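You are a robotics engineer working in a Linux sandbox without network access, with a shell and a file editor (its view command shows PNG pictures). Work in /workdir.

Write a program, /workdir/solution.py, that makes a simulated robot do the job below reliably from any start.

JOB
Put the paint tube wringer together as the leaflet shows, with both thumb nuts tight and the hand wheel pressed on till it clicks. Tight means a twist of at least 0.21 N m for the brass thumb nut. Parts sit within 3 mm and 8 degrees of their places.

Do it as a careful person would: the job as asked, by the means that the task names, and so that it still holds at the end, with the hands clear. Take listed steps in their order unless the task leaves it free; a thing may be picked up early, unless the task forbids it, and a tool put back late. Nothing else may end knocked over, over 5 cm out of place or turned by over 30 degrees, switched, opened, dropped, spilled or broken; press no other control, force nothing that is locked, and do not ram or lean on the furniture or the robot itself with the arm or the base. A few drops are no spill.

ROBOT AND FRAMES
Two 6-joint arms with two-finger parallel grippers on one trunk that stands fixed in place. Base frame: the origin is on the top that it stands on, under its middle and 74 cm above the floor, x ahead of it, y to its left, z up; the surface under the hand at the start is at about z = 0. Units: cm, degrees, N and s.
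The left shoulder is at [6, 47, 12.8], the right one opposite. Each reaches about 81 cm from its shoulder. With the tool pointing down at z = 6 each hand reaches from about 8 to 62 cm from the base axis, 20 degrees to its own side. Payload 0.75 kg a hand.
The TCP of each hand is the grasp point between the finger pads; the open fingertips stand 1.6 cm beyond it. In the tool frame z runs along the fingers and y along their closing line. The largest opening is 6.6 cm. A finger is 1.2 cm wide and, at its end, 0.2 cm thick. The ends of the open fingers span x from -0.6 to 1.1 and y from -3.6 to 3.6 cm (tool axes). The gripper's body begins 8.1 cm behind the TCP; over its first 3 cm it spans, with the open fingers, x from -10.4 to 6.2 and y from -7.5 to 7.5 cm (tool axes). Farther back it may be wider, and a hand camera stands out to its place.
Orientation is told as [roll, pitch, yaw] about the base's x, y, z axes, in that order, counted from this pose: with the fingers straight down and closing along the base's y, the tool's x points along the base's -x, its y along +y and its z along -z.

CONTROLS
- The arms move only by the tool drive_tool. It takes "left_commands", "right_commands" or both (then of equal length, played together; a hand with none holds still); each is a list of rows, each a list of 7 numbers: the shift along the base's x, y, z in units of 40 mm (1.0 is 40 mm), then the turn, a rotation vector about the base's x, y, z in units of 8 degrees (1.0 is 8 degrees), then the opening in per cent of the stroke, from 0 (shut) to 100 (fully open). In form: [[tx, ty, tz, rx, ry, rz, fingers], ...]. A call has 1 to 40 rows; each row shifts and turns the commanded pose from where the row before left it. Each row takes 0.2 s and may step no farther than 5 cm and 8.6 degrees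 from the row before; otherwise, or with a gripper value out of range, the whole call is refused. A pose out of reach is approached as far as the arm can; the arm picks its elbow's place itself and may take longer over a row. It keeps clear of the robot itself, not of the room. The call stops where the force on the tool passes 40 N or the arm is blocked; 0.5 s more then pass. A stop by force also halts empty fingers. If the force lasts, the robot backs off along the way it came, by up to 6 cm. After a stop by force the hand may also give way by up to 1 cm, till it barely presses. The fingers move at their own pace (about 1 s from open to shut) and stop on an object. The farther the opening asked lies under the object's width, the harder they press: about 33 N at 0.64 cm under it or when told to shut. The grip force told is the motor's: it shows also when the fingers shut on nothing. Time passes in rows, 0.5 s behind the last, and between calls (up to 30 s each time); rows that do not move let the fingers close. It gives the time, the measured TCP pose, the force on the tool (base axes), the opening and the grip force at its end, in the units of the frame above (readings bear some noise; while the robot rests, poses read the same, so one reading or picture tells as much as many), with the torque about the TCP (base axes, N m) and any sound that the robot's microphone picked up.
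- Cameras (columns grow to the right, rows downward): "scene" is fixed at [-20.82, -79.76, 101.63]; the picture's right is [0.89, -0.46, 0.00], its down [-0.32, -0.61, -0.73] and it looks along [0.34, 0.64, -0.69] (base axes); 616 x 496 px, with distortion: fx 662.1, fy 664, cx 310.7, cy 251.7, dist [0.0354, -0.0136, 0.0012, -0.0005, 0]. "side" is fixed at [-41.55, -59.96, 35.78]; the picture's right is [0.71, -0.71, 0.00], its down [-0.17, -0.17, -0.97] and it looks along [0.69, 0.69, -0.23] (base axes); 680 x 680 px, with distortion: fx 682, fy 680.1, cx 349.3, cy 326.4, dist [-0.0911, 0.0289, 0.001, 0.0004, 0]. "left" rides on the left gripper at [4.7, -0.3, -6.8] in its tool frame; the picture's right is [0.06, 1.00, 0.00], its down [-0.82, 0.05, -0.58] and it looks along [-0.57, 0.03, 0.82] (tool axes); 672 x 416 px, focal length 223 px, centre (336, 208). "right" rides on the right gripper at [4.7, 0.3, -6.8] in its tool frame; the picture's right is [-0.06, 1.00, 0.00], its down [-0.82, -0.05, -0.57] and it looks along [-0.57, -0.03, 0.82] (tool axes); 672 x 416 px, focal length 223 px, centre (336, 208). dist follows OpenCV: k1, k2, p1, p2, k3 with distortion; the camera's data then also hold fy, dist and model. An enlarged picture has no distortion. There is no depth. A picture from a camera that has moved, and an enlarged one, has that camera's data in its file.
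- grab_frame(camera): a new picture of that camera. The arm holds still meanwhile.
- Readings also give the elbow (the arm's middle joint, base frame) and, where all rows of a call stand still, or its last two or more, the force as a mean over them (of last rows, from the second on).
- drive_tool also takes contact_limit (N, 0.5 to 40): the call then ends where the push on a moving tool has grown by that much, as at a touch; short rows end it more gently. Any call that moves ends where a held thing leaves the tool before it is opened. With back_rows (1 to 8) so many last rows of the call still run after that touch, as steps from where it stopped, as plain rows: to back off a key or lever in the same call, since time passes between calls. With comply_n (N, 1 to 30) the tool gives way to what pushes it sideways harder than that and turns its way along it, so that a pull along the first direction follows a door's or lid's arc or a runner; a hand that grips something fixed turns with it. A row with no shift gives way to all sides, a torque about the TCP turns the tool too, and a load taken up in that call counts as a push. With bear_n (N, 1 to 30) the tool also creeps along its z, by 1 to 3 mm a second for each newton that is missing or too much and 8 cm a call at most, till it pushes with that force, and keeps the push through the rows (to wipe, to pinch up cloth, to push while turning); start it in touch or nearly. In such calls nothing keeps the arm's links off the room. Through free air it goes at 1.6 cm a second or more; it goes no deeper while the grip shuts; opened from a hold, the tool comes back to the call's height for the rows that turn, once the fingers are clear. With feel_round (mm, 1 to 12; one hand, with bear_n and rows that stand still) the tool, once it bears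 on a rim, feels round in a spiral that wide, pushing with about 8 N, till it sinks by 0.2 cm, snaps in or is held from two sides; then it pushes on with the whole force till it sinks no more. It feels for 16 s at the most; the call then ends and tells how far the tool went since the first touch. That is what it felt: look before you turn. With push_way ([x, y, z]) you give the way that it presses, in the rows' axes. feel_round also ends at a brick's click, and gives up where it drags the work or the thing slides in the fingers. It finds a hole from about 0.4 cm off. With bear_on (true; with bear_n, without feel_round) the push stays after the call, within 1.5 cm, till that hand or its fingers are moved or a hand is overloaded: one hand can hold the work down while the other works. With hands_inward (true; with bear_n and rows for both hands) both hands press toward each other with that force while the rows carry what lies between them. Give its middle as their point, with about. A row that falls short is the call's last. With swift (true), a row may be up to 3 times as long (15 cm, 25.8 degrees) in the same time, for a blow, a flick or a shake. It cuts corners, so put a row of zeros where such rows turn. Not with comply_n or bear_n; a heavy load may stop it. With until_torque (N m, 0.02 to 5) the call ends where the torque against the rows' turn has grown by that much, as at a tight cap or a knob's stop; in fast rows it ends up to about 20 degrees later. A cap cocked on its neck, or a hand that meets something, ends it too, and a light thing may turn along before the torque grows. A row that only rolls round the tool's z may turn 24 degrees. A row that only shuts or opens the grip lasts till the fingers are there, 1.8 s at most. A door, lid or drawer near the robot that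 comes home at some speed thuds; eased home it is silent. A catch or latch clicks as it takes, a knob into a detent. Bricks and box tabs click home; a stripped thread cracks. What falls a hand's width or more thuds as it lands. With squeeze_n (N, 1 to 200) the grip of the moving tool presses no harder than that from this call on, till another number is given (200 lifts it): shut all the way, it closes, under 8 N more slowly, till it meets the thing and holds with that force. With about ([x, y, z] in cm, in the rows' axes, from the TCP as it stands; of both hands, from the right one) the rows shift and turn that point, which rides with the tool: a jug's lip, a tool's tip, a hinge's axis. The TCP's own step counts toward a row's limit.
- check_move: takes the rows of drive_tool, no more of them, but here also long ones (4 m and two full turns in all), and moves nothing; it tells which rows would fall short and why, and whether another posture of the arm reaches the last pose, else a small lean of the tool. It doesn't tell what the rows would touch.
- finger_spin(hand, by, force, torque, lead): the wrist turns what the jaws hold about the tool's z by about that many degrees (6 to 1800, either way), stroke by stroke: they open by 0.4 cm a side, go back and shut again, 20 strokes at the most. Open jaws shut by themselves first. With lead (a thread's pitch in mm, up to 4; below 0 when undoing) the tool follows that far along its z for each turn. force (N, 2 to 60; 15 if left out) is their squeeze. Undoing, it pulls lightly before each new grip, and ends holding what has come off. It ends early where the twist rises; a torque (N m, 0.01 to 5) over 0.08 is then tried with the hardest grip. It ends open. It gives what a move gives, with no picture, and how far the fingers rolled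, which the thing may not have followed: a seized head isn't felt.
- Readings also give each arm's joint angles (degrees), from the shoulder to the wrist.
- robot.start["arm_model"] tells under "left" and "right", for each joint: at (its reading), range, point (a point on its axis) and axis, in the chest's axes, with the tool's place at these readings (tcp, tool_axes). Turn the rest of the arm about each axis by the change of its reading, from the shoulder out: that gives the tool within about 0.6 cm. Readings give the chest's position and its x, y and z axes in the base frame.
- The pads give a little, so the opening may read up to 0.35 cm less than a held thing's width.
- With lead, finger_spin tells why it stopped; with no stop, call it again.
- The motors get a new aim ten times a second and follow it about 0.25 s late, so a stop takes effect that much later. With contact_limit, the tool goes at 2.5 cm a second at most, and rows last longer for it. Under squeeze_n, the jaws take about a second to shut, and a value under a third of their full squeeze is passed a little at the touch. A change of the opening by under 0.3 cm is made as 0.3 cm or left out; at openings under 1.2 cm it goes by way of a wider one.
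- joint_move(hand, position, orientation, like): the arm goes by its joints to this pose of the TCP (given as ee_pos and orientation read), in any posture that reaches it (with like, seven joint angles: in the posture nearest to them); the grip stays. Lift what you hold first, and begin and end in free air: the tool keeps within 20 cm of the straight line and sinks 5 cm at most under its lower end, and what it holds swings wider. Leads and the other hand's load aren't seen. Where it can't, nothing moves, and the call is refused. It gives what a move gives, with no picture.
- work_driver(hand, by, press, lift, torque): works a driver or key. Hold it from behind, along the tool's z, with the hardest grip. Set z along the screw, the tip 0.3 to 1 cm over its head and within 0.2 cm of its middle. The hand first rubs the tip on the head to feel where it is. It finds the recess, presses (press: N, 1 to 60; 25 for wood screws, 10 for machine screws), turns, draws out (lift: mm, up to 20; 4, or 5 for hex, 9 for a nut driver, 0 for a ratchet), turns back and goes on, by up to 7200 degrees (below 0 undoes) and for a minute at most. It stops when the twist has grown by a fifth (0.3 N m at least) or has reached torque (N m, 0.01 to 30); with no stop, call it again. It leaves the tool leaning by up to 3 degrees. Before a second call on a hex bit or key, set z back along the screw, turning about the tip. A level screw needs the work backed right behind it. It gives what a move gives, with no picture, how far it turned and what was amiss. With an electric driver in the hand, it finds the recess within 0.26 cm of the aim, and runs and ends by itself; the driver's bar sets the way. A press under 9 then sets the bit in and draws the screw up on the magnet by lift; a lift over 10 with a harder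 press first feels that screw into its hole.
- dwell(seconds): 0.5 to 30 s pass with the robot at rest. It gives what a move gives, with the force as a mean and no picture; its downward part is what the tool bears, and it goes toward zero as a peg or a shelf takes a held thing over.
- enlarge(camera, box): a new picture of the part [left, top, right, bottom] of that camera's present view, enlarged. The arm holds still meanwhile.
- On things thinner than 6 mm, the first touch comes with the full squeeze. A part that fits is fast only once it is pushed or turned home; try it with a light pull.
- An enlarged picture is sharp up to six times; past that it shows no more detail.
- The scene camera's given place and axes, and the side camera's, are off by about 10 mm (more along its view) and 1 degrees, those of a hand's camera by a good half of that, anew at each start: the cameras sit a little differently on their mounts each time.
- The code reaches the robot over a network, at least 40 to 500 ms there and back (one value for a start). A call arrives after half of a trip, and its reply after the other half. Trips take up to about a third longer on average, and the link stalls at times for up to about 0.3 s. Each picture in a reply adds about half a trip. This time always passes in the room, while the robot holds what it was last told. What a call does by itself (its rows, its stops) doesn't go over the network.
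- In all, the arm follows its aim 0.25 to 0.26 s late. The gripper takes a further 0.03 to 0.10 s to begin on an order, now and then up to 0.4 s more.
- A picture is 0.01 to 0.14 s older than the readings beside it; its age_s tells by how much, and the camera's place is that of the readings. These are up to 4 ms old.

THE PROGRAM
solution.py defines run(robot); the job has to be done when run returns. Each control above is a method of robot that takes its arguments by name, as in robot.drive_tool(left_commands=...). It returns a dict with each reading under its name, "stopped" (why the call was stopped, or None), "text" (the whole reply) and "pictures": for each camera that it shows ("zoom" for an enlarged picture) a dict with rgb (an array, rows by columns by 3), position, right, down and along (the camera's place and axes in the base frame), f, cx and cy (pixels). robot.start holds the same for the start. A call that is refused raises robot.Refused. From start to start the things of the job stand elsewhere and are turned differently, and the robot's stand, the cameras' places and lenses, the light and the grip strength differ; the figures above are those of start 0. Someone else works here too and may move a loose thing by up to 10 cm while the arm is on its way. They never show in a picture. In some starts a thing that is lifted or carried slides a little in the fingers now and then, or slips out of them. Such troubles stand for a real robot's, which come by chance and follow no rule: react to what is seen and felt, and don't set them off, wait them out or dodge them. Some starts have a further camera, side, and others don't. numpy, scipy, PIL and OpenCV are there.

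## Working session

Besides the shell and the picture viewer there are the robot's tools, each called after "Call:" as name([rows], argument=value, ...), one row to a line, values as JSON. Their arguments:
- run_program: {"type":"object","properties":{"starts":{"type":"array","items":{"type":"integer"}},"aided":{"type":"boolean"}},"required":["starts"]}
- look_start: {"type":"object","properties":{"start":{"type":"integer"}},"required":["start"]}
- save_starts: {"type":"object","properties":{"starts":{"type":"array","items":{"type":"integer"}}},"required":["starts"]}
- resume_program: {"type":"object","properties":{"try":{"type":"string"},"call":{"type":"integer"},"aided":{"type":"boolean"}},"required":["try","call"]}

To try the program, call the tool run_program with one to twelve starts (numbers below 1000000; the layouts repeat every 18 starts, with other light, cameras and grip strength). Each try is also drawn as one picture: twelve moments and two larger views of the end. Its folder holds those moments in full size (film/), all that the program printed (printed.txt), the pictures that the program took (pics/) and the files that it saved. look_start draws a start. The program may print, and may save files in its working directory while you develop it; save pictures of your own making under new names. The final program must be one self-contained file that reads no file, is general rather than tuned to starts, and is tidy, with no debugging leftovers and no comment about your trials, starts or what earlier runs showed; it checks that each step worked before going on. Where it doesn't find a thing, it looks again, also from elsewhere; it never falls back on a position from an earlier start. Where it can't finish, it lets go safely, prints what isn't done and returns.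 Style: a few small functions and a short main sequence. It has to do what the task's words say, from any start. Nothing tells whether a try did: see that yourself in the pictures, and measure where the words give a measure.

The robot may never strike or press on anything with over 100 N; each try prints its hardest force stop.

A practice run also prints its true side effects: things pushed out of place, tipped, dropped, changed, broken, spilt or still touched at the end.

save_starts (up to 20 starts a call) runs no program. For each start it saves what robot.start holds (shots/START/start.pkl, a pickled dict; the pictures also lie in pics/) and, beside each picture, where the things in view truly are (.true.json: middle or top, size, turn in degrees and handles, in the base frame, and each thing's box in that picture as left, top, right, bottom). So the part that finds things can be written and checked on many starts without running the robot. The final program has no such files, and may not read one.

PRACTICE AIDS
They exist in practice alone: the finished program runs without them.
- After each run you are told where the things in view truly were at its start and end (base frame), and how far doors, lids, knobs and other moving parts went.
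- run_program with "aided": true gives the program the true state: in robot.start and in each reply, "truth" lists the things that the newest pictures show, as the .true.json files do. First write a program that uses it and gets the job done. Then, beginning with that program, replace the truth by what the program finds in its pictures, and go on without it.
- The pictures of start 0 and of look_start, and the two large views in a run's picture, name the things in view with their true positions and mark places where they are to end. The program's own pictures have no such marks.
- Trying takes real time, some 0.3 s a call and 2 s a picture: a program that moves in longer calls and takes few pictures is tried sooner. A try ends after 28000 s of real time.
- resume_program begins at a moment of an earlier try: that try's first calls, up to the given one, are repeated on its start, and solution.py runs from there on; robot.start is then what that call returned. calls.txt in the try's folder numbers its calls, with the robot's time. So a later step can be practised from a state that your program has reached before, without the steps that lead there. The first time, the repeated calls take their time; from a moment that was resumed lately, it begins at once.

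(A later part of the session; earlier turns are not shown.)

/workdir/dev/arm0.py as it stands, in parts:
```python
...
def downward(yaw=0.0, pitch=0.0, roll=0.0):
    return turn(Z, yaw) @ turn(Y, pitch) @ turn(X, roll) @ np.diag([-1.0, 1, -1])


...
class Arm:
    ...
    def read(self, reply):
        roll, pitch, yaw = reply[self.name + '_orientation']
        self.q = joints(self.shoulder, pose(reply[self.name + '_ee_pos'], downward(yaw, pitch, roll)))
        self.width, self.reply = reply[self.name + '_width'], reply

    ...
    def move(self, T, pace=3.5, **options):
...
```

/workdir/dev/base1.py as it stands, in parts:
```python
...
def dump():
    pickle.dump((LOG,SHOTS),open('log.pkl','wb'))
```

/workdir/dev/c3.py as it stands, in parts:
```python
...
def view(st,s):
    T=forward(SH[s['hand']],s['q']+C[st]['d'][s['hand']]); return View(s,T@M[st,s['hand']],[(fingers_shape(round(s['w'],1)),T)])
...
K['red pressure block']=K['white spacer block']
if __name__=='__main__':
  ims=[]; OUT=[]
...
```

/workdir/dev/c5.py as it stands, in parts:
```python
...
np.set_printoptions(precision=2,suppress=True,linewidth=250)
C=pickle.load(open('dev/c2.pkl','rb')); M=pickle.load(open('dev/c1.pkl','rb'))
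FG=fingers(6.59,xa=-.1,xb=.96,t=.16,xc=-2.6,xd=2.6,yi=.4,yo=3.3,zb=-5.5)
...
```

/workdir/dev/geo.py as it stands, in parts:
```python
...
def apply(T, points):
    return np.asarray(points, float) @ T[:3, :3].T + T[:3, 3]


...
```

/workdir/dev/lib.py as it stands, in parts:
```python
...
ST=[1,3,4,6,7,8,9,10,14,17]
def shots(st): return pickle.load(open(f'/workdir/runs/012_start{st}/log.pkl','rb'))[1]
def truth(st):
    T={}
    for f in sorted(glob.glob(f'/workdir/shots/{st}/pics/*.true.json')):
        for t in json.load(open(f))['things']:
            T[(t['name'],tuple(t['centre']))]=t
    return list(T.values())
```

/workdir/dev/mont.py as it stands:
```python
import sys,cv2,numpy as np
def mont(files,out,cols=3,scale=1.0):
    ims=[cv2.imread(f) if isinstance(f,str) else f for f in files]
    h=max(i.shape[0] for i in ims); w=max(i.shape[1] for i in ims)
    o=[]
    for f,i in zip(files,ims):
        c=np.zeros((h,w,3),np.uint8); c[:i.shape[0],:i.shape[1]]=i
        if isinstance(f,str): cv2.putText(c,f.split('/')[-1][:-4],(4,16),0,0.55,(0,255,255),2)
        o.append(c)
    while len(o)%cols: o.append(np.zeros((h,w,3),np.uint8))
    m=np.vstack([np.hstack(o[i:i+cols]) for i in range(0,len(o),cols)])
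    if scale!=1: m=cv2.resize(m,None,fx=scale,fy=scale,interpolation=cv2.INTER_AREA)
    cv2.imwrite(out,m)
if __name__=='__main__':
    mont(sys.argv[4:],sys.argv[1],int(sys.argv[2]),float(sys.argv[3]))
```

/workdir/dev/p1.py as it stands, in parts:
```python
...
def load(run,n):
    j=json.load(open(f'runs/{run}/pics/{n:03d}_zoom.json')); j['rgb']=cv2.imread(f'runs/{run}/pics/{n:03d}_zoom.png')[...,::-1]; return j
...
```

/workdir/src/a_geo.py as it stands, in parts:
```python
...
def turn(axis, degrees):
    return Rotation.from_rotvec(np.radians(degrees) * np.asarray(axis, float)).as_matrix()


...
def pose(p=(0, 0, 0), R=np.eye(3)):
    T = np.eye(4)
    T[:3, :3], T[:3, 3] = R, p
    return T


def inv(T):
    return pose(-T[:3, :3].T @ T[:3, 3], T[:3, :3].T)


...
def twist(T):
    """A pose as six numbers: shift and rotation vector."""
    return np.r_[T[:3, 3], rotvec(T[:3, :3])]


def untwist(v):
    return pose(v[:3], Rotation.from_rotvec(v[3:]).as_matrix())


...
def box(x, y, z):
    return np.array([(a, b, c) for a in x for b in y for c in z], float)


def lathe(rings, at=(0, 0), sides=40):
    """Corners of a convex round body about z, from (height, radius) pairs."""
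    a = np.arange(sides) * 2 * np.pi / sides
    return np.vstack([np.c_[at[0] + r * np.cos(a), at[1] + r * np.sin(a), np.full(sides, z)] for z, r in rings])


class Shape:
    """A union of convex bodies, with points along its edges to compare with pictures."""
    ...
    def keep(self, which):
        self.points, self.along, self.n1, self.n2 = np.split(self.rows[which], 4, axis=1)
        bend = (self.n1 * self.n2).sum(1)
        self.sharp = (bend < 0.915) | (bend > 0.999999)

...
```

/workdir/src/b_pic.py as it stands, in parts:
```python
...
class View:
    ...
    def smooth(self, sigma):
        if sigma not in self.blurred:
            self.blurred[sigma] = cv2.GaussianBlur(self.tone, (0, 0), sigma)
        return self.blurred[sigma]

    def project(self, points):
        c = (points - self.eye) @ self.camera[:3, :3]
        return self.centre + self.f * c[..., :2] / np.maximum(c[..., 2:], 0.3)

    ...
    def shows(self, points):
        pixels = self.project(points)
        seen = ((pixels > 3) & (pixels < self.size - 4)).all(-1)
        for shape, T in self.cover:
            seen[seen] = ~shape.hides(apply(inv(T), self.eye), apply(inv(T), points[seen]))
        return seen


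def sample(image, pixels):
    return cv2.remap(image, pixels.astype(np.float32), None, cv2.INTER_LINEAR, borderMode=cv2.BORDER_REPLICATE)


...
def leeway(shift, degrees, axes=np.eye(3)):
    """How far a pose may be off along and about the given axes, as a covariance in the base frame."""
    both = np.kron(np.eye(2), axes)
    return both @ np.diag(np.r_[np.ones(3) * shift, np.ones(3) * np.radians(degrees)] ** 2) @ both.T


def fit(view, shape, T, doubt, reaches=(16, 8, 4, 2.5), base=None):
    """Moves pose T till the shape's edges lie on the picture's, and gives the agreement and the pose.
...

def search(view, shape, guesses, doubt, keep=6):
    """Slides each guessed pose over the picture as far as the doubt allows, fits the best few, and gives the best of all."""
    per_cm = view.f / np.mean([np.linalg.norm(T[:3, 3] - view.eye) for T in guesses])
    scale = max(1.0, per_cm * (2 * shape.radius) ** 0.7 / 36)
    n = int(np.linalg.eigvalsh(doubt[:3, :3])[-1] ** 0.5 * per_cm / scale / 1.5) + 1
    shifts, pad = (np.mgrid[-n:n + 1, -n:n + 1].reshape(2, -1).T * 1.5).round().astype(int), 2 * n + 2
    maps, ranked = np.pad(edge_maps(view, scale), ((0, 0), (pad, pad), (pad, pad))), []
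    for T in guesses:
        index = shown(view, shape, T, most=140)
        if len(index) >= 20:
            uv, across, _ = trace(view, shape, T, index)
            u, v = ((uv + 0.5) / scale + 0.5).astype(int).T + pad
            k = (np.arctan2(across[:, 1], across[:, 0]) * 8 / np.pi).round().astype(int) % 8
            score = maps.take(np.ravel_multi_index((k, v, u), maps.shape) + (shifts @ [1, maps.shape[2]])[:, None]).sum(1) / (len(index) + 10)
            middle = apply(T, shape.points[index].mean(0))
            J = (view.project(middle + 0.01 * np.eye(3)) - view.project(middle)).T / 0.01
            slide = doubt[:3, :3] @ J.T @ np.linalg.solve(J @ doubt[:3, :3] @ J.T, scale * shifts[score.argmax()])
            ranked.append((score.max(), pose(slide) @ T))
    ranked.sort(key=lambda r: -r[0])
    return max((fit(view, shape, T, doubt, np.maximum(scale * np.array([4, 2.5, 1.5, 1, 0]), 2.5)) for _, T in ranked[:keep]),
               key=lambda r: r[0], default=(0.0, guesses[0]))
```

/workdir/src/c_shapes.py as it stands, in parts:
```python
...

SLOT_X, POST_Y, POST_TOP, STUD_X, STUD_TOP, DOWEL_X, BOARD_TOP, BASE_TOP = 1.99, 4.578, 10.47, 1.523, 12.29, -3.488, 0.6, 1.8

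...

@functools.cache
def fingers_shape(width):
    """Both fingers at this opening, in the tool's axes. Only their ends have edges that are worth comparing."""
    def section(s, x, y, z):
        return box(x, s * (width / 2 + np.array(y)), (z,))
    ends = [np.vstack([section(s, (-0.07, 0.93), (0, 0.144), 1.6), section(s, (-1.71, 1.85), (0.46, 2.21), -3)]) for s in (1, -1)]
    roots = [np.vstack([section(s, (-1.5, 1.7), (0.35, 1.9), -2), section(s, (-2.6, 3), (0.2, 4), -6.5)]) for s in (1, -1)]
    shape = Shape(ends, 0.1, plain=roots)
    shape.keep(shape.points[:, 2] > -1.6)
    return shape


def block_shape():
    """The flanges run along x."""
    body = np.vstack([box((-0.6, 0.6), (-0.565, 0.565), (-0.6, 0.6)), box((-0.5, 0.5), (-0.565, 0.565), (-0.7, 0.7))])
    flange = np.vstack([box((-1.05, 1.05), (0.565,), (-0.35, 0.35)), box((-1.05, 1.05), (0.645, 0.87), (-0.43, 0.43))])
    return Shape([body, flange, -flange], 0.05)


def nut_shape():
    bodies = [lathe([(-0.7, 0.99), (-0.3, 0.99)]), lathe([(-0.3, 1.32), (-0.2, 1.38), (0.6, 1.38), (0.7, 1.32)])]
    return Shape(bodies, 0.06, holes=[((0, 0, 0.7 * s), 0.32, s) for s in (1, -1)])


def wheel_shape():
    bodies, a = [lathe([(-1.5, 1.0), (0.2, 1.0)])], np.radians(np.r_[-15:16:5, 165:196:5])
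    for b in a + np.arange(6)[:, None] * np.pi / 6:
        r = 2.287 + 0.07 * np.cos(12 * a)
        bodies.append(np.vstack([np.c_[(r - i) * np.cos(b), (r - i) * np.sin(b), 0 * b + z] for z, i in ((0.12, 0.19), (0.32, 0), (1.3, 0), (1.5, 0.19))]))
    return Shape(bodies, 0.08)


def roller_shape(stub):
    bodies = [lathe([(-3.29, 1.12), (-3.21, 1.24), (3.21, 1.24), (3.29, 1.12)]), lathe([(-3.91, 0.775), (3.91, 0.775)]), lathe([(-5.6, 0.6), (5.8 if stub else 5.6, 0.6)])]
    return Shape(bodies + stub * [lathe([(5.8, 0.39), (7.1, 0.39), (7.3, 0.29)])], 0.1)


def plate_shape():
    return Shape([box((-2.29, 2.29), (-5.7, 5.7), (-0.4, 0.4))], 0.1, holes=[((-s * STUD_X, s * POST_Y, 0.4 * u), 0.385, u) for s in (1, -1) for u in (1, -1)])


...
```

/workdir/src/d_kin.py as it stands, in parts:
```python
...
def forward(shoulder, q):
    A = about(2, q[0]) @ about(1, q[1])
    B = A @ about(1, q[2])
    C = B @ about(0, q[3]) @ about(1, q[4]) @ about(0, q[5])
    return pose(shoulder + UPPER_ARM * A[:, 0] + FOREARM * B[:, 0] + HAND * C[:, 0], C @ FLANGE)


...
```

```bash
cd /workdir; python3 - <<'E'
p='/workdir/src/c_shapes.py'; s=open(p).read()
a=s.index('SLOT_X, POST_Y'); b=s.index('@functools.cache')
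s=s[:a]+'''BOARD_TOP, BASE_TOP, SLOT_FLOOR, POST_TOP, STUD_TOP = 0.6, 2.0, 5.2, 10.5, 12.3
SLOT_X, POST_Y, STUD_X, DOWEL_X = 1.95, 4.5, 1.5, -3.45


def frame_shape():
    """Its origin lies on the table, under the middle of its base."""
    rounding = [(0.38 * (1 - np.cos(a)), BASE_TOP - 0.38 * (1 - np.sin(a))) for a in np.radians(np.arange(0, 91, 22.5))] + [(0, BOARD_TOP)]
    bodies = [np.vstack([box((i - 6.42, 6.42 - i), (i - 7.51, 7.51 - i), (z - 1e-4,)) for i, z in rounding])]
    for s in (1, -1):
        y = s * POST_Y
        bodies.append(box((SLOT_X - 0.645, SLOT_X + 0.645), (y - 0.495, y + 0.495), (BASE_TOP, SLOT_FLOOR)))
        for e in (1, -1):
            bodies.append(np.vstack([box(SLOT_X + e * np.array([0.645, 2.19]), (y - 0.495, y + 0.495), (BASE_TOP, POST_TOP - 0.23)),
                                     box(SLOT_X + e * np.array([0.83, 2.19]), (y - 0.41, y + 0.41), (POST_TOP,))]))
        bodies.append(lathe([(POST_TOP, 0.29), (STUD_TOP - 0.13, 0.29), (STUD_TOP - 0.01, 0.2)], (SLOT_X - s * STUD_X, y), 24))
        bodies.append(lathe([(BASE_TOP, 0.39), (3.07, 0.39), (3.38, 0.28)], (DOWEL_X, s * 1.6), 24))
    shape = Shape(bodies, 0.15)
    shape.keep(shape.points[:, 2] > BASE_TOP - 0.39)
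    return shape


'''+s[b:]
s=s.replace("r = 2.287 + 0.07 *","r = 2.32 + 0.074 *").replace("((0.12, 0.19), (0.32, 0), (1.3, 0), (1.5, 0.19))","((0.1, 0.19), (0.3, 0), (1.3, 0), (1.5, 0.19))")
s=s.replace("lathe([(-5.6, 0.6), (5.8 if stub else 5.6, 0.6)])","lathe([(-5.6, 0.6), (5.6, 0.6)])").replace("[(5.8, 0.39), (7.1, 0.39), (7.3, 0.29)]","[(5.6, 0.39), (7.15, 0.39), (7.28, 0.3)]").replace("(-3.91, 0.775), (3.91, 0.775)","(-3.9, 0.78), (3.9, 0.78)")
s=s.replace("(-3.29, 1.12), (-3.21, 1.24), (3.21, 1.24), (3.29, 1.12)","(-3.3, 1.08), (-3.21, 1.24), (3.21, 1.24), (3.3, 1.08)")
s=s.replace("box((-2.29, 2.29)","box((-2.3, 2.3)").replace("0.385, u)","0.375, u)").replace("(0.645, 0.87)","(0.645, 0.875)")
s=s.replace("(-0.2, 1.38), (0.6, 1.38)","(-0.2, 1.385), (0.6, 1.385)").replace("(0.7, 1.32)","(0.7, 1.33)")
open(p,'w').write(s)
E
python3 dev/c2.py | cut -c1-220; python3 dev/c3.py
```

```text
1 1.7 [0.76 0.8  0.86 0.8  0.75 0.78 0.78 0.8 ] [27.86  8.56] [28.88  9.24] 0.95 [ 1.4 -0.1 -0.1 -1.7  2.2 -1.2] [ 1.1  0.3 -0.8 -1.  -1.1  1.1] res mm [0.3 0.2 0.4] deg [0.09 0.13 0.07]
3 2.9 [0.8  0.77 0.85 0.8  0.76 0.84 0.81 0.85] [22.6  3.4] [23.8   3.85] -0.04 [ 1.   0.1 -0.1 -2.3  1.6 -1.2] [ 0.6  0.3  0.  -1.6  0.8  0.5] res mm [0.3 0.3 0.3] deg [0.14 0.06 0.06]
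4 2.8 [0.79 0.81 0.88 0.83 0.78 0.83 0.79 0.85] [29.15  9.13] [28.73  9.57] 1.57 [ 0.8 -0.2  0.5  0.4  2.1  0.8] [ 0.   0.2 -0.4  2.9 -1.6  0.2] res mm [0.3 0.4 0.2] deg [0.07 0.09 0.08]
6 1.9 [0.75 0.78 0.83 0.8  0.76 0.84 0.83 0.84] [28.68  3.32] [28.65  3.94] -0.12 [ 0.9 -0.4  0.1 -2.2  1.4  1.1] [-0.9 -0.7  0.7  3.   0.9 -0.7] res mm [0.4 0.4 0.3] deg [0.19 0.14 0.06]
7 1.6 [0.76 0.77 0.87 0.8  0.78 0.85 0.81 0.86] [27.31  9.31] [28.94  9.01] -2.24 [-0.9  0.3 -0.2  2.2  0.1 -3.8] [ 1.1  0.3 -0.2 -1.2 -0.1 -0.8] res mm [0.3 0.6 0.3] deg [0.13 0.15 0.04]
8 1.7 [0.84 0.84 0.89 0.83 0.84 0.78 0.73 0.78] [23.33  4.11] [23.6  4.1] -0.56 [-0.   0.1  0.2  0.2  1.3 -0.7] [ 1.5  0.1  0.2 -1.3 -0.6 -1.6] res mm [0.4 0.3 0.2] deg [0.12 0.13 0.07]
9 1.6 [0.79 0.82 0.89 0.83 0.8  0.86 0.84 0.86] [30.49  9.43] [28.86  8.85] 0.98 [-0.7  0.3 -0.2  0.3 -0.2  1.3] [ 0.8  0.4 -0.4 -2.3  0.1  0.1] res mm [0.4 0.3 0.5] deg [0.07 0.13 0.05]
10 1.6 [0.72 0.74 0.79 0.74 0.72 0.86 0.84 0.86] [28.72  8.18] [29.43  8.66] 0.35 [ 1.1 -0.1 -0.1 -3.7 -1.   0.1] [ 0.1  0.2 -0.1 -2.  -0.2  0.2] res mm [0.2 0.5 0.4] deg [0.16 0.16 0.08]
14 2.0 [0.78 0.82 0.87 0.82 0.78 0.84 0.8  0.84] [29.25  7.97] [28.51  8.76] 1.03 [ 1.3 -0.6  0.8 -4.3  1.2  2.3] [ 0.4 -0.5  0.7 -0.8  0.2 -1.2] res mm [0.3 0.5 0.1] deg [0.13 0.07 0.04]
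17 2.0 [0.77 0.79 0.88 0.82 0.8  0.79 0.75 0.79] [29.08  9.94] [29.57  9.29] -0.6 [-1.   0.8 -0.6  4.2 -0.6 -2.6] [-0.   0.5 -1.1  0.5 -1.1  1. ] res mm [0.3 0.3 0.2] deg [0.15 0.05 0.03]
3 white spacer block 0.59 [-0.29 -0.25  0.26] 16 16 0.3
6 brass thumb nut 0.75 [-0.29  0.08 -0.31] 10 0 0.3
9 white spacer block 0.62 [ 0.06 -0.   -0.26] 13 0 0.3
17 brass thumb nut 0.76 [ 0.51  0.15 -0.05] 8 0 0.3
white spacer block 20 score [0.59 0.66 0.75] e [-0.23 -0.03  0.1 ] [0.33 0.28 0.1 ] [np.float64(0.16), np.float64(0.08)]
brass thumb nut 20 score [0.68 0.74 0.77] e [-0.11  0.04  0.02] [0.36 0.26 0.11] [np.float64(0.01), np.float64(0.02)]
hand wheel 10 score [0.69 0.7  0.79] e [-0.11  0.12  0.09] [0.39 0.37 0.08] [np.float64(0.0), np.float64(0.06)]
tube bed 10 score [0.78 0.79 0.82] e [-0.15  0.22 -0.07] [0.36 0.29 0.13] [np.float64(-0.01), np.float64(-0.02)]
bridge plate 10 score [0.74 0.76 0.81] e [-0.42  0.04 -0.07] [0.41 0.31 0.09] [np.float64(-0.02), np.float64(0.0)]
brass roller 10 score [0.7  0.73 0.77] e [-0.46  0.83 -0.01] [0.41 0.25 0.06] [np.float64(-0.02), np.float64(0.0)]
steel roller 10 score [0.61 0.64 0.69] e [-0.47  0.04  0.  ] [0.42 0.27 0.07] [np.float64(0.01), np.float64(0.0)]
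red pressure block 20 score [0.7  0.75 0.81] e [-0.08 -0.07  0.06] [0.36 0.3  0.08] [np.float64(0.0), np.float64(0.08)]
```

```bash
cd /workdir; cat > dev/s1.py <<'E'
from c3 import *
from scipy.ndimage import maximum_filter
PX=6
GRID=np.dstack([*np.mgrid[-4:56:1/PX,-44:44:1/PX],np.zeros((60*PX,88*PX))])
def blobs(v,z,inner,outer):
    pts=GRID+[0,0,z]; seen=v.shows(pts[::3,::3].reshape(-1,3)).reshape(20*PX,-1).repeat(3,0).repeat(3,1)
    g=np.linalg.norm(v.smooth(.7)-v.smooth(2),axis=2)
    top=sample(np.dstack([v.smooth(.7),2*g]),v.project(pts))
    mid=cv2.GaussianBlur(top,(0,0),inner*PX*.5); out=cv2.GaussianBlur(top,(0,0),1.5)
    d=[np.linalg.norm(mid-np.roll(out,(round(outer*PX*np.cos(a)),round(outer*PX*np.sin(a))),(0,1)),axis=2) for a in np.arange(12)*np.pi/6]
    s=np.sort(d,0)[2]*seen
    pk=np.argwhere((s==maximum_filter(s,int(2*inner*PX+9)))&(s>.04)); pk=pk[np.argsort(-s[tuple(pk.T)])]
    return pts[tuple(pk.T)],s[tuple(pk.T)],mid[tuple(pk.T)],top,s
SZ={'white spacer block':(1,.8,2.2),'red pressure block':(1,.8,2.2),'brass thumb nut':(1.2,1.1,2.4),'hand wheel':(2.5,1.8,3.8),'tube bed':(3.5,2,5.5),'bridge plate':(2,2,7),'brass roller':(2.4,1.1,5),'steel roller':(2.4,1.1,5)}
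if __name__=='__main__':
  R={n:[] for n in SZ}; FP={n:[] for n in SZ}
  for st in ST:
    tr=truth(st); S=[s for s in shots(st) if s['tag']=='survey']
    for i in range(0,8,2):
        a,b=S[i:i+2]; im=np.hstack([a['rgb'],b['rgb']]); k=.85
        s=dict(a,rgb=cv2.resize(im,None,fx=k,fy=k,interpolation=cv2.INTER_AREA),f=a['f']*k,cx=a['cx']*k,cy=a['cy']*k); v=view(st,s)
        for n,(z,inner,outer) in SZ.items():
            t=[np.array(t['centre']) for t in tr if t['name']==n]; t=[p for p in t if v.shows(p+np.array([[1,1,0],[-1,-1,0],[1,-1,0],[-1,1,0]])*inner).all()]
            if not t: continue
            P,sc,c,_,_=blobs(v,z,inner,outer); f=np.c_[np.log(c[:,0]/c[:,1]),np.log(c[:,1]/c[:,2]),c[:,:3].max(1),c[:,3]]
            for p in t:
                d=np.linalg.norm(P[:,:2]-p[:2],axis=1); j=np.flatnonzero(d<(1.2 if outer<3 else 3))
                R[n].append([j[0],sc[j[0]],d[j[0]],*f[j[0]]] if len(j) else [99,0,9,0,0,0,0])
  for n,r in R.items():
    r=np.array(r); print(n,len(r),'missed',(r[:,0]==99).sum()); r=r[r[:,0]<99]; print(np.percentile(r,[0,10,50,90,100],axis=0))
E
time python3 dev/s1.py
```

```text
white spacer block 32 missed 13
[[ 8.    0.17  0.12 -0.02  0.01  0.76  0.06]
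 [16.2   0.21  0.19 -0.    0.01  0.8   0.07]
 [31.    0.29  0.7   0.01  0.03  1.06  0.09]
 [41.2   0.37  1.11  0.06  0.12  1.11  0.15]
 [48.    0.46  1.12  0.08  0.16  1.19  0.21]]
red pressure block 22 missed 1
[[ 0.    0.38  0.2   0.33  0.02  0.74  0.11]
 [ 0.    0.45  0.5   0.35  0.04  0.76  0.13]
 [ 3.    0.57  0.66  0.43  0.14  0.82  0.16]
 [10.    0.66  1.11  0.47  0.19  0.93  0.19]
 [19.    0.7   1.17  0.66  0.21  0.97  0.22]]
brass thumb nut 29 missed 11
[[ 1.    0.2   0.11  0.02  0.12  0.67  0.1 ]
 [ 3.4   0.21  0.25  0.03  0.24  0.81  0.1 ]
 [12.5   0.35  0.55  0.09  0.42  0.93  0.14]
 [30.5   0.46  0.99  0.13  0.56  0.99  0.19]
 [35.    0.48  1.17  0.14  0.6   1.06  0.22]]
hand wheel 13 missed 4
[[ 0.    0.29  0.75 -0.04  0.    0.34  0.03]
 [ 0.    0.3   0.79 -0.03  0.01  0.37  0.03]
 [ 2.    0.54  1.86 -0.02  0.05  0.53  0.05]
 [14.6   0.89  2.74  0.06  0.08  0.58  0.07]
 [17.    0.97  2.75  0.06  0.09  0.63  0.08]]
tube bed 9 missed 3
[[ 1.    0.18  0.6  -0.    0.    0.57  0.01]
 [ 1.5   0.23  0.84  0.    0.01  0.58  0.01]
 [ 4.    0.45  2.09  0.03  0.06  0.83  0.02]
 [15.5   0.58  2.83  0.05  0.15  1.12  0.03]
 [19.    0.6   2.92  0.07  0.16  1.14  0.03]]
bridge plate 10 missed 9
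[[27.    0.17  2.51 -0.03  0.01  0.89  0.02]
 [27.    0.17  2.51 -0.03  0.01  0.89  0.02]
 [27.    0.17  2.51 -0.03  0.01  0.89  0.02]
 [27.    0.17  2.51 -0.03  0.01  0.89  0.02]
 [27.    0.17  2.51 -0.03  0.01  0.89  0.02]]
brass roller 10 missed 1
[[13.    0.26  0.26  0.02  0.26  0.82  0.12]
 [13.8   0.28  0.86  0.04  0.27  0.84  0.13]
 [18.    0.32  1.3   0.06  0.32  0.88  0.15]
 [19.2   0.33  2.9   0.07  0.35  0.98  0.22]
 [20.    0.34  2.97  0.08  0.4   1.01  0.23]]
steel roller 10 missed 3
[[ 3.    0.26  1.67 -0.05 -0.01  0.58  0.02]
 [ 3.    0.29  1.81 -0.04 -0.    0.59  0.02]
 [ 7.    0.46  2.22 -0.02  0.03  0.65  0.03]
 [16.4   0.57  2.69 -0.    0.07  0.76  0.05]
 [17.    0.59  2.69 -0.    0.09  0.8   0.05]]
real	0m15.577s
user	0m15.900s
sys	0m1.254s
```

```bash
cd /workdir; cat > dev/t.py <<'E'
from lib import *
for st in range(18):
    tr=truth(st); g=lambda n:[(t['centre'],t['yaw']) for t in tr if t['name']==n][:1]
    print(st,g('wringer leaflet'),g('hand wheel'),g('tube bed'),set(t['name'] for t in tr if 'wringer' not in t['name'] and not any(k in t['name'] for k in('block','nut','roller','plate','bed','wheel'))))
mont([f'shots/{s}/pics/000_{c}.png' for s in (1,8,9) for c in ('left','right','scene')],'v/a.png',3,.8)
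E
python3 dev/t.py
```

```text
0 [([58.6, 6.8, 13.3], -88.0)] [([47.0, -21.3, 1.7], 150.0)] [([39.4, -4.3, 3.0], -109.0)] set()
1 [([57.9, -1.2, 13.3], -88.0)] [([37.3, -17.9, 2.1], -2.0)] [([41.1, -6.0, 3.0], -70.0)] set()
2 [([54.3, 2.4, 13.3], -84.0)] [([36.2, -20.3, 2.1], -85.0)] [([37.8, 11.4, 3.0], -95.0)] {'saucer leaflet'}
3 [([54.1, -1.0, 13.3], -92.0)] [([39.3, -24.6, 2.1], -102.0)] [([34.9, 7.7, 3.0], 1.0)] set()
4 [([57.9, 11.2, 13.3], -92.0)] [([46.7, -23.1, 1.7], -113.0)] [([42.1, 3.0, 3.0], 81.0)] set()
5 [([54.9, 1.6, 13.3], -90.0)] [([39.0, -21.5, 2.1], -156.0)] [([34.2, 3.3, 3.0], 75.0)] set()
6 [([58.4, -3.2, 13.3], -94.0)] [([36.3, -18.1, 2.1], -13.0)] [([40.1, -1.7, 3.0], 48.0)] set()
7 [([58.1, 9.5, 13.3], -92.0)] [([44.0, -17.1, 2.1], -56.0)] [([38.3, -8.8, 3.0], 20.0)] set()
8 [([51.5, 4.0, 13.3], -90.0)] [([36.7, -28.4, 1.7], 152.0)] [([36.4, -15.6, 3.0], -147.0)] set()
9 [([59.2, 3.9, 13.3], -94.0)] [([50.0, -23.3, 1.5], 155.0)] [([38.1, -3.4, 3.0], -32.0)] set()
10 [([59.2, 9.6, 13.3], -86.0)] [([37.4, -21.4, 2.1], -92.0)] [([40.2, 2.1, 3.0], -93.0)] set()
11 [([58.7, 2.1, 13.3], -92.0)] [([41.6, -21.8, 2.1], -87.0)] [([41.9, 3.4, 3.0], -90.0)] set()
12 [([58.4, 8.2, 13.3], -93.0)] [([35.6, -21.4, 2.1], 100.0)] [([38.8, -11.7, 3.0], -138.0)] set()
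13 [([54.7, 2.2, 13.3], -86.0)] [([35.2, -21.0, 2.1], -107.0)] [([36.6, -4.4, 3.0], -115.0)] {'saucer leaflet'}
14 [([58.7, 1.1, 13.3], -84.0)] [([42.0, -24.7, 1.7], -156.0)] [([40.2, 8.4, 3.0], -97.0)] set()
15 [([55.0, 6.1, 13.3], -86.0)] [([32.8, -19.1, 2.1], 33.0)] [([37.0, -11.4, 3.0], -90.0)] set()
16 [([54.8, -5.7, 13.3], -93.0)] [([39.2, -24.5, 2.1], 62.0)] [([36.7, 1.4, 3.0], 52.0)] set()
17 [([60.0, 4.7, 13.3], -91.0)] [([42.3, -16.8, 2.1], -46.0)] [([41.6, 13.9, 3.0], 97.0)] {'saucer leaflet'}
```

View /workdir/v/a.png

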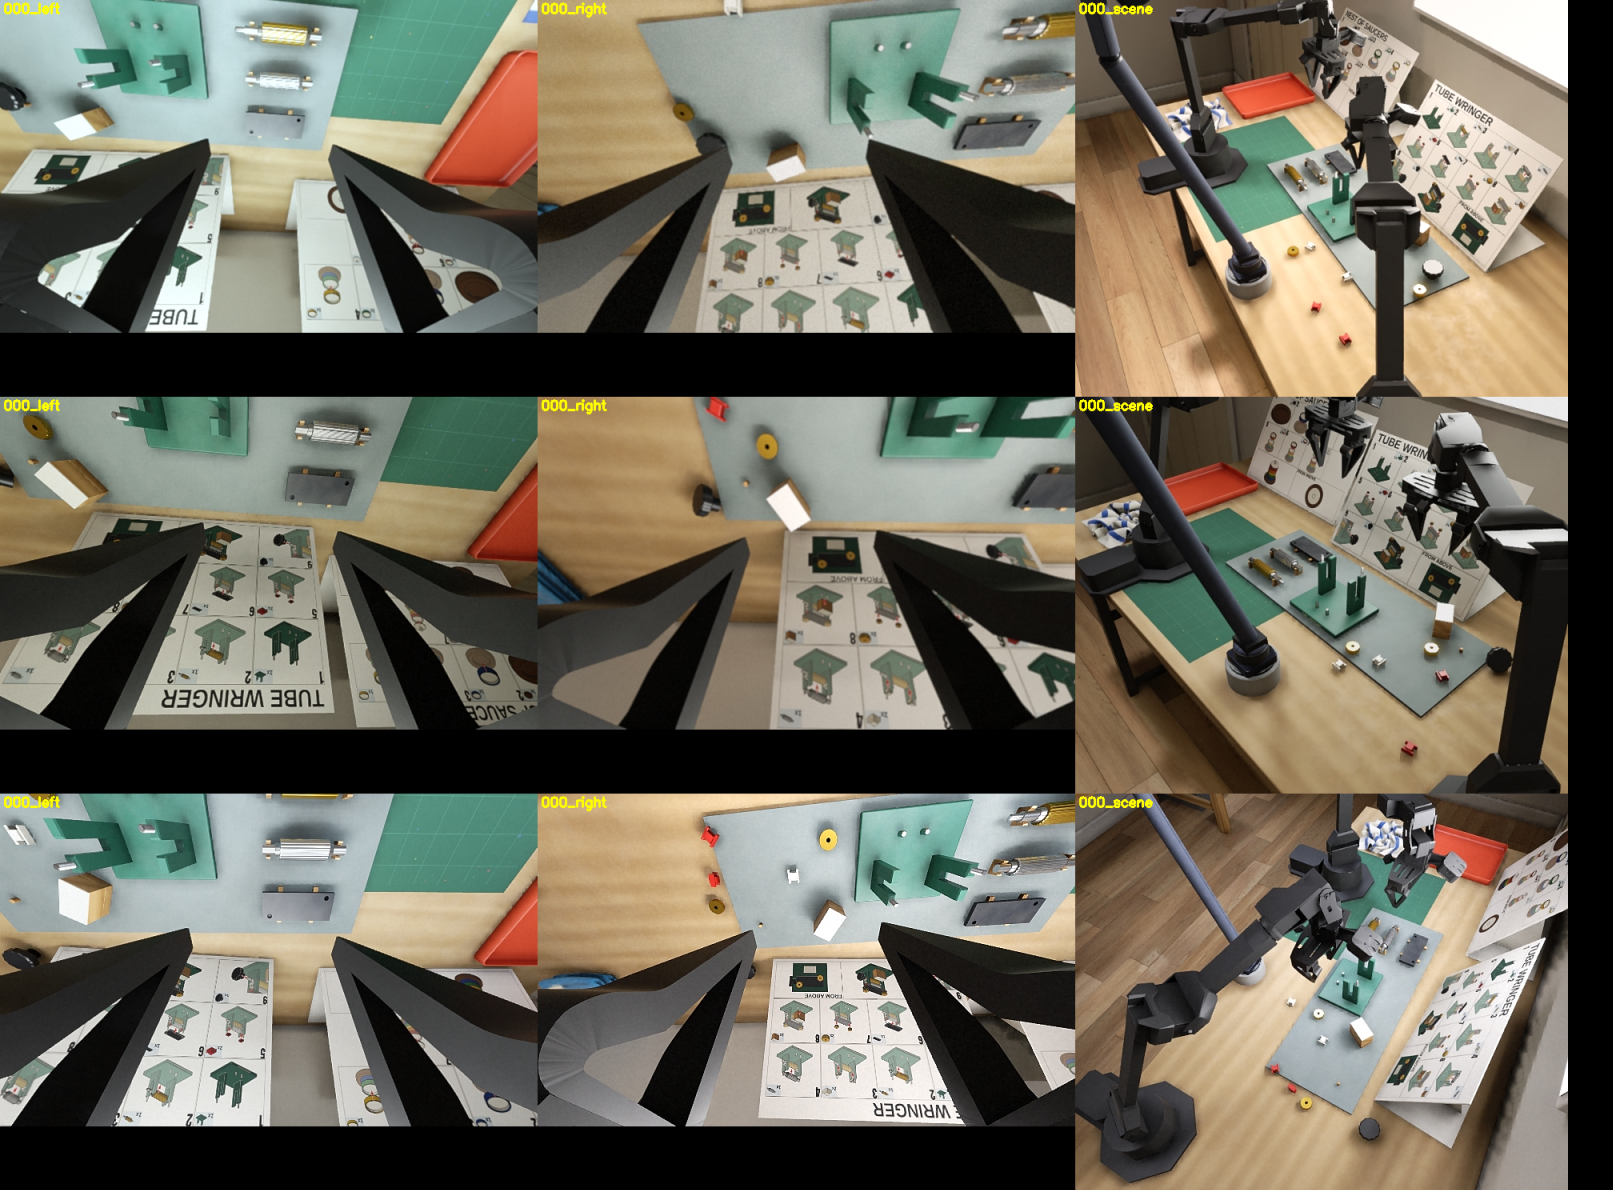

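```bash
cd /workdir; cat > dev/s1.py <<'E'
from c3 import *
from scipy.ndimage import maximum_filter
PX=4
GRID=np.dstack([*np.mgrid[-2:56:1/PX,-44:44:1/PX],np.zeros((58*PX,88*PX))])
LEAF=Shape([np.vstack([box((-9.65,9.65),(-21,21),(0,)),box((0,.1),(-21,21),(26.5,))])],.6); FR=frame_shape()
MAST=Shape([lathe([(0,5),(4,5),(9,3)])],1)
def blobs(v,z,inner,outer,tints):
    pts=GRID+[0,0,z]; seen=v.shows(pts[::2,::2].reshape(-1,3)).reshape(29*PX,-1).repeat(2,0).repeat(2,1)
    g=np.linalg.norm(v.smooth(.5)-v.smooth(1.5),axis=2)
    top=sample(np.dstack([v.smooth(1),cv2.GaussianBlur(g,(0,0),1.5)]),v.project(pts)); S=[]
    for t in tints:
        f=top@np.float32(t); mid=cv2.GaussianBlur(f,(0,0),inner*PX*.5); out=np.where(seen,f,9)
        d=[mid-np.roll(out,(round(outer*PX*np.cos(a)),round(outer*PX*np.sin(a))),(0,1)) for a in np.arange(16)*np.pi/8]
        S.append(np.sort(d,0)[5])
    s=np.max(S,0)*seen
    pk=np.argwhere((s==maximum_filter(s,int(2*inner*PX+3)))&(s>.02)); pk=pk[np.argsort(-s[tuple(pk.T)])]
    return pts[tuple(pk.T)],s[tuple(pk.T)],top,s
W,RD,YL,DK,TX=(-.3,0,1,0),(1,-1,0,0),(0,1,-1,0),(-.4,-.4,0,0),(0,0,0,2)
SZ={'white spacer block':(1,.8,2,[W]),'red pressure block':(1,.8,2,[RD]),'brass thumb nut':(1.2,1.1,2.2,[YL,(0,.4,0,0)]),'hand wheel':(2.5,2.2,3.6,[DK]),'tube bed':(4.5,2,5,[W,RD]),'bridge plate':(2,2.2,5,[DK]),'brass roller':(2.4,1.2,3.5,[YL]),'steel roller':(2.4,1.2,3.5,[TX])}
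if __name__=='__main__':
  R={n:[] for n in SZ}; ims=[]
  for st in ST:
    tr=truth(st); S=[s for s in shots(st) if s['tag']=='survey']; l=[t for t in tr if t['name']=='wringer leaflet'][0]
    for i in range(0,8,2):
        a,b=S[i:i+2]; im=np.hstack([a['rgb'],b['rgb']]); k=.85
        s=dict(a,rgb=cv2.resize(im,None,fx=k,fy=k,interpolation=cv2.INTER_AREA),f=a['f']*k,cx=a['cx']*k,cy=a['cy']*k); v=view(st,s)
        v.cover+=[(LEAF,pose([*l['centre'][:2],0],turn(Z,l['yaw']+90))),(FR,C[st]['F']),(MAST,pose())]
        for n,(z,inner,outer,ti) in SZ.items():
            t=[np.array(t['centre']) for t in tr if t['name']==n]; t=[p for p in t if v.shows(p+np.array([[1,1,0],[-1,-1,0],[1,-1,0],[-1,1,0]])*outer*.8).all()]
            if not t: continue
            P,sc,top,s=blobs(v,z,inner,outer,ti)
            for p in t:
                d=np.linalg.norm(P[:,:2]-p[:2],axis=1); j=np.flatnonzero(d<(1.3 if outer<3 else 3.5))
                R[n].append([j[0],sc[j[0]],d[j[0]]] if len(j) else [99,0,9])
                if R[n][-1][0]>5:
                    im=v.rgb[...,::-1].copy(); cv2.circle(im,v.project(p).astype(int),25,(0,0,255),1); cv2.putText(im,f'{st} {n} {R[n][-1][0]}',(4,22),0,.8,(0,255,255),2)
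                    for q in P[:6]: cv2.circle(im,v.project(q).astype(int),5,(255,0,255),2)
                    ims.append(im)
  for n,r in R.items():
    r=np.array(r); print(n,len(r),'missed',(r[:,0]==99).sum(),sorted(r[:,0].astype(int).tolist())); r=r[r[:,0]<99]; print(np.percentile(r[:,1:],[0,10,50,90,100],axis=0).T)
  if ims: mont(ims[:18],'v/a.png',2,.65)
E
time python3 dev/s1.py
```

```text
white spacer block 30 missed 0 [0, 0, 0, 0, 0, 0, 0, 0, 0, 0, 0, 0, 0, 0, 1, 1, 1, 1, 1, 1, 1, 1, 1, 2, 2, 2, 2, 3, 3, 7]
[[0.05 0.08 0.16 0.21 0.22]
 [0.05 0.21 0.41 0.83 0.95]]
red pressure block 21 missed 0 [0, 0, 0, 0, 0, 0, 0, 0, 0, 0, 0, 0, 0, 0, 0, 1, 1, 1, 1, 1, 1]
[[0.29 0.29 0.33 0.39 0.46]
 [0.11 0.27 0.46 0.79 0.9 ]]
brass thumb nut 29 missed 0 [0, 0, 0, 0, 0, 0, 0, 0, 0, 0, 0, 0, 0, 0, 0, 0, 0, 0, 0, 0, 0, 0, 0, 0, 0, 1, 1, 3, 3]
[[0.03 0.08 0.27 0.33 0.35]
 [0.11 0.14 0.49 0.83 1.21]]
hand wheel 11 missed 0 [0, 0, 0, 0, 0, 1, 1, 1, 1, 3, 3]
[[0.15 0.15 0.23 0.37 0.39]
 [0.5  0.71 2.26 3.15 3.21]]
tube bed 7 missed 0 [0, 0, 0, 0, 0, 0, 2]
[[0.1  0.13 0.16 0.22 0.23]
 [0.49 0.74 1.05 1.45 1.52]]
bridge plate 10 missed 7 [2, 2, 2, 99, 99, 99, 99, 99, 99, 99]
[[0.13 0.13 0.15 0.16 0.17]
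 [3.35 3.36 3.4  3.4  3.4 ]]
brass roller 10 missed 0 [0, 0, 0, 0, 0, 0, 0, 0, 0, 0]
[[0.18 0.2  0.23 0.24 0.24]
 [0.87 1.56 1.96 2.2  2.28]]
steel roller 10 missed 0 [2, 2, 2, 3, 4, 5, 5, 7, 8, 11]
[[0.06 0.09 0.13 0.15 0.17]
 [1.27 2.48 3.03 3.3  3.4 ]]
real	0m11.924s
user	0m22.364s
sys	0m0.572s
```

```bash
cd /workdir; python3 - <<'E'
p='/workdir/src/b_pic.py'; s=open(p).read()
s=s.replace('''def search(view, shape, guesses, doubt, keep=6):
    """Slides each guessed pose over the picture as far as the doubt allows, fits the best few, and gives the best of all."""
''','''def rank(view, shape, guesses, doubt):
    """Slides each guessed pose over the picture as far as the doubt allows. Gives (score, pose), best first, and the grain in pixels."""
''')
a=s.index("    ranked.sort(")
s=s[:a]+'''    return sorted(ranked, key=lambda r: -r[0]), scale


def search(view, shape, guesses, doubt, keep=6):
    """The agreement and the pose of the best fit that the guesses lead to."""
    ranked, scale = rank(view, shape, guesses, doubt)
    fits = [fit(view, shape, T, doubt, np.maximum(scale * np.array([4, 2.5, 1.5, 1, 0]), 2.5)) for _, T in ranked[:keep]]
    return max(fits, key=lambda r: r[0], default=(0.0, guesses[0]))


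'''
open(p,'w').write(s)
E
cat > dev/s2.py <<'E'
from s1 import *
KK={'hand wheel':(2.1,[np.eye(3)]+yaws(turn(Y,53),360,45)),'tube bed':(3,yaws(np.eye(3),180,12)),'bridge plate':(1.5,yaws(np.eye(3),180,10)),'brass roller':(2,yaws(turn(X,90),180,10)),'steel roller':(2,yaws(turn(X,90),180,10)),
 'brass thumb nut':(1,[np.eye(3)]),'white spacer block':(1,yaws(np.eye(3),180,20))}
R={n:[] for n in KK}; TT={n:0 for n in KK}
for st in ST[::2]:
    tr=truth(st); S=[s for s in shots(st) if s['tag']=='survey']; l=[t for t in tr if t['name']=='wringer leaflet'][0]
    for i in range(0,8,2):
        a,b=S[i:i+2]; im=np.hstack([a['rgb'],b['rgb']]); k=.85
        s=dict(a,rgb=cv2.resize(im,None,fx=k,fy=k,interpolation=cv2.INTER_AREA),f=a['f']*k,cx=a['cx']*k,cy=a['cy']*k); v=view(st,s)
        v.cover+=[(LEAF,pose([*l['centre'][:2],0],turn(Z,l['yaw']+90))),(FR,C[st]['F']),(MAST,pose())]
        for n,(z,Rs) in KK.items():
            outer=SZ[n][2]
            t=[np.array(t['centre']) for t in tr if t['name']==n]; t=[p for p in t if v.shows(p+np.array([[1,1,0],[-1,-1,0],[1,-1,0],[-1,1,0]])*outer*.8).all()]
            if not t: continue
            t0=time.time(); g=GRID[12::28,::28].reshape(-1,3)+[0,0,z]; g=g[v.shows(g)]; cov=v.cover; v.cover=[]
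            r,_=rank(v,K[n][0],[pose(p,R_) for p in g for R_ in Rs],leeway((4,4,.3),10)); v.cover=cov
            P=[];sc=[]
            for a_,T in r:
                if all(np.linalg.norm(T[:2,3]-q[:2])>outer for q in P) and v.shows(T[None,:3,3])[0]: P.append(T[:3,3]); sc.append(a_)
            P=np.array(P); TT[n]=time.time()-t0
            for p in t:
                d=np.linalg.norm(P[:,:2]-p[:2],axis=1); j=np.flatnonzero(d<(1.3 if outer<3 else 2.5))
                R[n].append([j[0],sc[j[0]],d[j[0]],sc[3]] if len(j) else [99,0,9,0])
for n,r in R.items():
    r=np.array(r); print(n,round(TT[n],1),sorted(r[:,0].astype(int).tolist())); r=r[r[:,0]<99]; print(np.percentile(r[:,1:],[0,50,100],axis=0).T.tolist().__repr__()[:0],np.percentile(r[:,1:],[0,50,100],axis=0).T.ravel())
E
time python3 dev/s2.py
```

```text
hand wheel 0.9 [0, 0, 0, 0, 2, 3]
 [0.32 0.37 0.47 0.35 0.75 1.03 0.25 0.28 0.35]
tube bed 0.8 [0, 0, 2]
 [0.41 0.41 0.62 0.19 0.33 0.59 0.32 0.33 0.34]
bridge plate 0.8 [0, 1, 6, 6, 6]
 [0.3  0.33 0.5  0.23 0.63 1.7  0.36 0.37 0.4 ]
brass roller 1.2 [0, 0, 0, 0, 0]
 [0.42 0.44 0.46 0.62 1.03 1.09 0.29 0.32 0.33]
steel roller 1.2 [0, 1, 1, 1, 1]
 [0.35 0.41 0.43 0.33 0.6  0.71 0.31 0.32 0.35]
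brass thumb nut 0.2 [0, 0, 0, 0, 0, 0, 0, 0, 0, 0, 0, 0, 0, 1, 1]
 [0.33 0.67 0.71 0.08 0.4  0.8  0.14 0.27 0.31]
white spacer block 0.6 [0, 0, 0, 0, 0, 0, 0, 0, 0, 1, 1, 1, 1, 1, 3]
 [0.37 0.47 0.57 0.13 0.3  0.87 0.29 0.36 0.39]
real	0m39.506s
user	0m39.961s
sys	0m1.052s
```

```bash
cd /workdir; cat dev/x3.py | head -70; cat > dev/c6.py <<'E'
from lib import *
M=pickle.load(open('dev/c1.pkl','rb')); C=pickle.load(open('dev/c2.pkl','rb'))
SH=dict(left=np.array([6,47,12.8]),right=np.array([6,-47,12.8])); O=[]
for st in ST:
    def res(v):
        F=pose([v[0],v[1],0],turn(Z,v[2])); d=dict(left=v[3:9],right=v[9:15]); m=dict(left=v[15:21],right=v[21:27])
        r=[twist(inv(forward(SH[s['hand']],s['q']+d[s['hand']])@untwist(m[s['hand']])@M[st,s['hand']])@F@T)/np.repeat([.05,.002],3) for s,T in C[st]['fr']]
        return np.concatenate(r+[v[3:15]/.03,v[15:]/np.tile([.5,.5,.3,.01,.01,.01],2)])
    s=least_squares(res,np.r_[C[st]['F'][:2,3],0,np.zeros(24)]); O.append(s.x[15:].reshape(2,6)*[1,1,1,57,57,57])
O=np.array(O); print(O.mean(0)); print(O.std(0))
E
python3 dev/c6.py
```

```text
import pickle
LOG=[]; SHOTS=[]; OUT=[]
def run(robot):
    try: main(robot)
    finally: pickle.dump((LOG,SHOTS,OUT),open('log.pkl','wb'))
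def main(robot):
    L,R=Arm(robot,'left'),Arm(robot,'right')
    R.move(pose([20,-30,22],downward()))
    L.move(pose([27,7,22],downward(-50)))
    L.move(pose([27,7,17],downward(-50)))
    L.drive([L.q])
    def raw(rows,tag):
        L.read(robot.drive_tool(left_commands=[[r[0]/4,r[1]/4,r[2]/4,r[3]/8,r[4]/8,r[5]/8,100] for r in rows]))
        r=L.reply; OUT.append((tag,np.sum(rows,0),L.q,L.tool[:3,3],r['left_contact_force'],r['left_ft_torque'],r['left_joint angles']))
    z=[0]*6
    for i in range(5): raw([z],'zero')
    for i in range(3): raw([z]*4,'zero4')
    for k in range(3):
        for i in range(6): raw([np.eye(6)[k]*.03*(-1)**i],f'tiny{k}')
    for i in range(6): raw([np.eye(6)[2]*.3*(-1)**i],f'z.3')
    for i in range(6): raw([np.eye(6)[2]*.3*(-1)**i,z,z],f'z.3+0')
    for i in range(6): raw([np.eye(6)[5]*.1*(-1)**i],f'yaw')
    for i in range(6): raw([np.eye(6)[2]*.3,-np.eye(6)[2]*.3],f'zz')
    for i in range(8): raw([np.eye(6)[2]*2,-np.eye(6)[2]*2],f'ZZ')
    for i in range(8): raw([np.eye(6)[2]*2,-np.eye(6)[2]*2,z,z],f'ZZ0')
    print(L.reply['text'])
[[-0.09  0.    0.04 -0.08  0.22 -0.04]
 [-0.07 -0.    0.08  0.07  0.2  -0.02]]
[[0.01 0.07 0.05 0.12 0.07 0.17]
 [0.02 0.03 0.04 0.1  0.15 0.09]]
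```

```bash
cd /workdir; sed -i 's/(-0.07, 0.93), (0, 0.144), 1.6), section(s, (-1.71, 1.85)/(-0.145, 0.855), (0, 0.144), 1.6), section(s, (-1.8, 1.76)/' src/c_shapes.py; cat dev/x2.py | sed -n 1,80p; cat dev/kin0.py | grep -A12 "def jac"
```

```text
import pickle
LOG=[]; SHOTS=[]; OUT=[]
def run(robot):
    try: main(robot)
    finally: pickle.dump((LOG,SHOTS,OUT),open('log.pkl','wb'))
def precision(A,p,rng,variant):
    for trial in range(10):
        R=downward(rng.uniform(-130,40))
        t=p+np.r_[rng.uniform(-4,4,2),0]
        A.move(pose(t+[0,0,4],R))
        A.move(pose(t,R),pace=1.5); E=[A.tool[:3,3]-t]; Q=[]
        A.drive([A.q]); E.append(A.tool[:3,3]-t)
        use=[0,4]; boost=np.zeros(6); lastd=np.zeros(6)
        for i in range(12):
            e=(t-A.tool[:3,3])[:2]
            if np.linalg.norm(e)<.03: break
            J=np.array([(forward(A.shoulder,A.q+1e-4*np.eye(6)[j])[:2,3]-A.tool[:2,3])/1e-4 for j in use]).T
            d=np.zeros(6); d[use]=np.linalg.solve(J,e)
            act=np.zeros(6,bool); act[use]=abs(d[use])*np.linalg.norm(J,axis=0)>.021
            boost*=np.sign(d)==np.sign(lastd); lastd=d
            q0=A.q; p0=A.tool[:2,3]
            if variant==0:
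                want=act*np.sign(d)*(PLAY*(.8+boost)+abs(d)*.8)
                A.drive([q0+want])
            elif variant==1:
                want=act*np.sign(d)*(PLAY*(1.1+1.4*boost)+abs(d)*1.2)
                A.drive([q0+want,q0+act*d*.5])
            else:
                want=act*np.sign(d)*(PLAY*(.9+boost)+abs(d)*1.0)
                A.drive([q0+want,q0+want,q0+act*d*.5])
            m=np.zeros(6); m[use]=np.linalg.solve(J,A.tool[:2,3]-p0)
            boost=np.where(act&(m*np.sign(d)<.3*abs(d)),boost+.3,boost*.5)
            E.append(A.tool[:3,3]-t); Q.append(np.degrees([d,want,m]))
        z0=A.tool[:3,3]; q0=A.q
        A.drive([q0]+[q0+np.eye(6)[1]*(PLAY[1]+k*.8/45) for k in(.1,.4,.7,1)])
        OUT.append((trial,E,Q,A.tool[:3,3]-z0,np.degrees(A.q-q0)))
        A.slack=A.slack.clip(-PLAY,PLAY)
def main(robot):
    L,R=Arm(robot,'left'),Arm(robot,'right')
    tr=robot.start['truth']
    def at(n,k=0): return np.array([t['centre'] for t in tr if t['name']==n][k])
    R.move(pose([20,-30,22],downward()))
    L.move(pose([20,22,22],downward()))
    precision(L,np.array([27,7,17.]),np.random.default_rng(0),{36.2:0,39.3:1,39.0:2}[at('hand wheel')[0]])
def jac(S,q):
    A0=rz(q[0]); A=A0@ry(q[1]); B=A@ry(q[2]); B4=B@rx(q[3]); C=B4@ry(q[4])
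    e=S+L1*A[:,0]; w=e+L2*B[:,0]; p=w+L3*C[:,0]
    ax=[np.array([0,0,1.]),A0[:,1],A0[:,1],B[:,0],B4[:,1],C[:,0]]; pt=[S,S,e,w,w,w]
    return np.array([np.r_[np.cross(a,p-o),a] for a,o in zip(ax,pt)]).T
```

```bash
cd /workdir; cat > dev/x5.py <<'E'
import pickle
LOG=[]; SHOTS=[]; OUT=[]
def run(robot):
    try: main(robot)
    finally: pickle.dump((LOG,SHOTS,OUT),open('log.pkl','wb'))
def main(robot):
    L,R=Arm(robot,'left'),Arm(robot,'right')
    def shot(cam,p,h):
        c=robot.start['pictures'][cam]; v=np.array([c['right'],c['down'],c['along']])@(np.array(p)-c['position']); u=np.array([c['cx'],c['cy']])+c['f']*v[:2]/v[2]; r=c['f']*h/v[2]
        SHOTS.append(dict(robot.enlarge(camera=cam,box=[int(x) for x in (*(u-r),*(u+r))])['pictures']['zoom'],T=R.tool))
    L.move(pose([26,34,28],downward(-60)))
    for yaw,pitch in ((-45,0),(45,0),(135,0),(45,-60)):
        R.move(pose([20,-22,20],downward(yaw,pitch))); shot('side',apply(R.tool,[0,0,-10]),15)
    shot('side',[0,0,12],15); shot('scene',[0,0,8],14)
    print(open('/workdir/dev/t.py').read()[:20])
E
cat dev/geo.py dev/arm0.py dev/x5.py > solution.py
```

```text
(no output)
```

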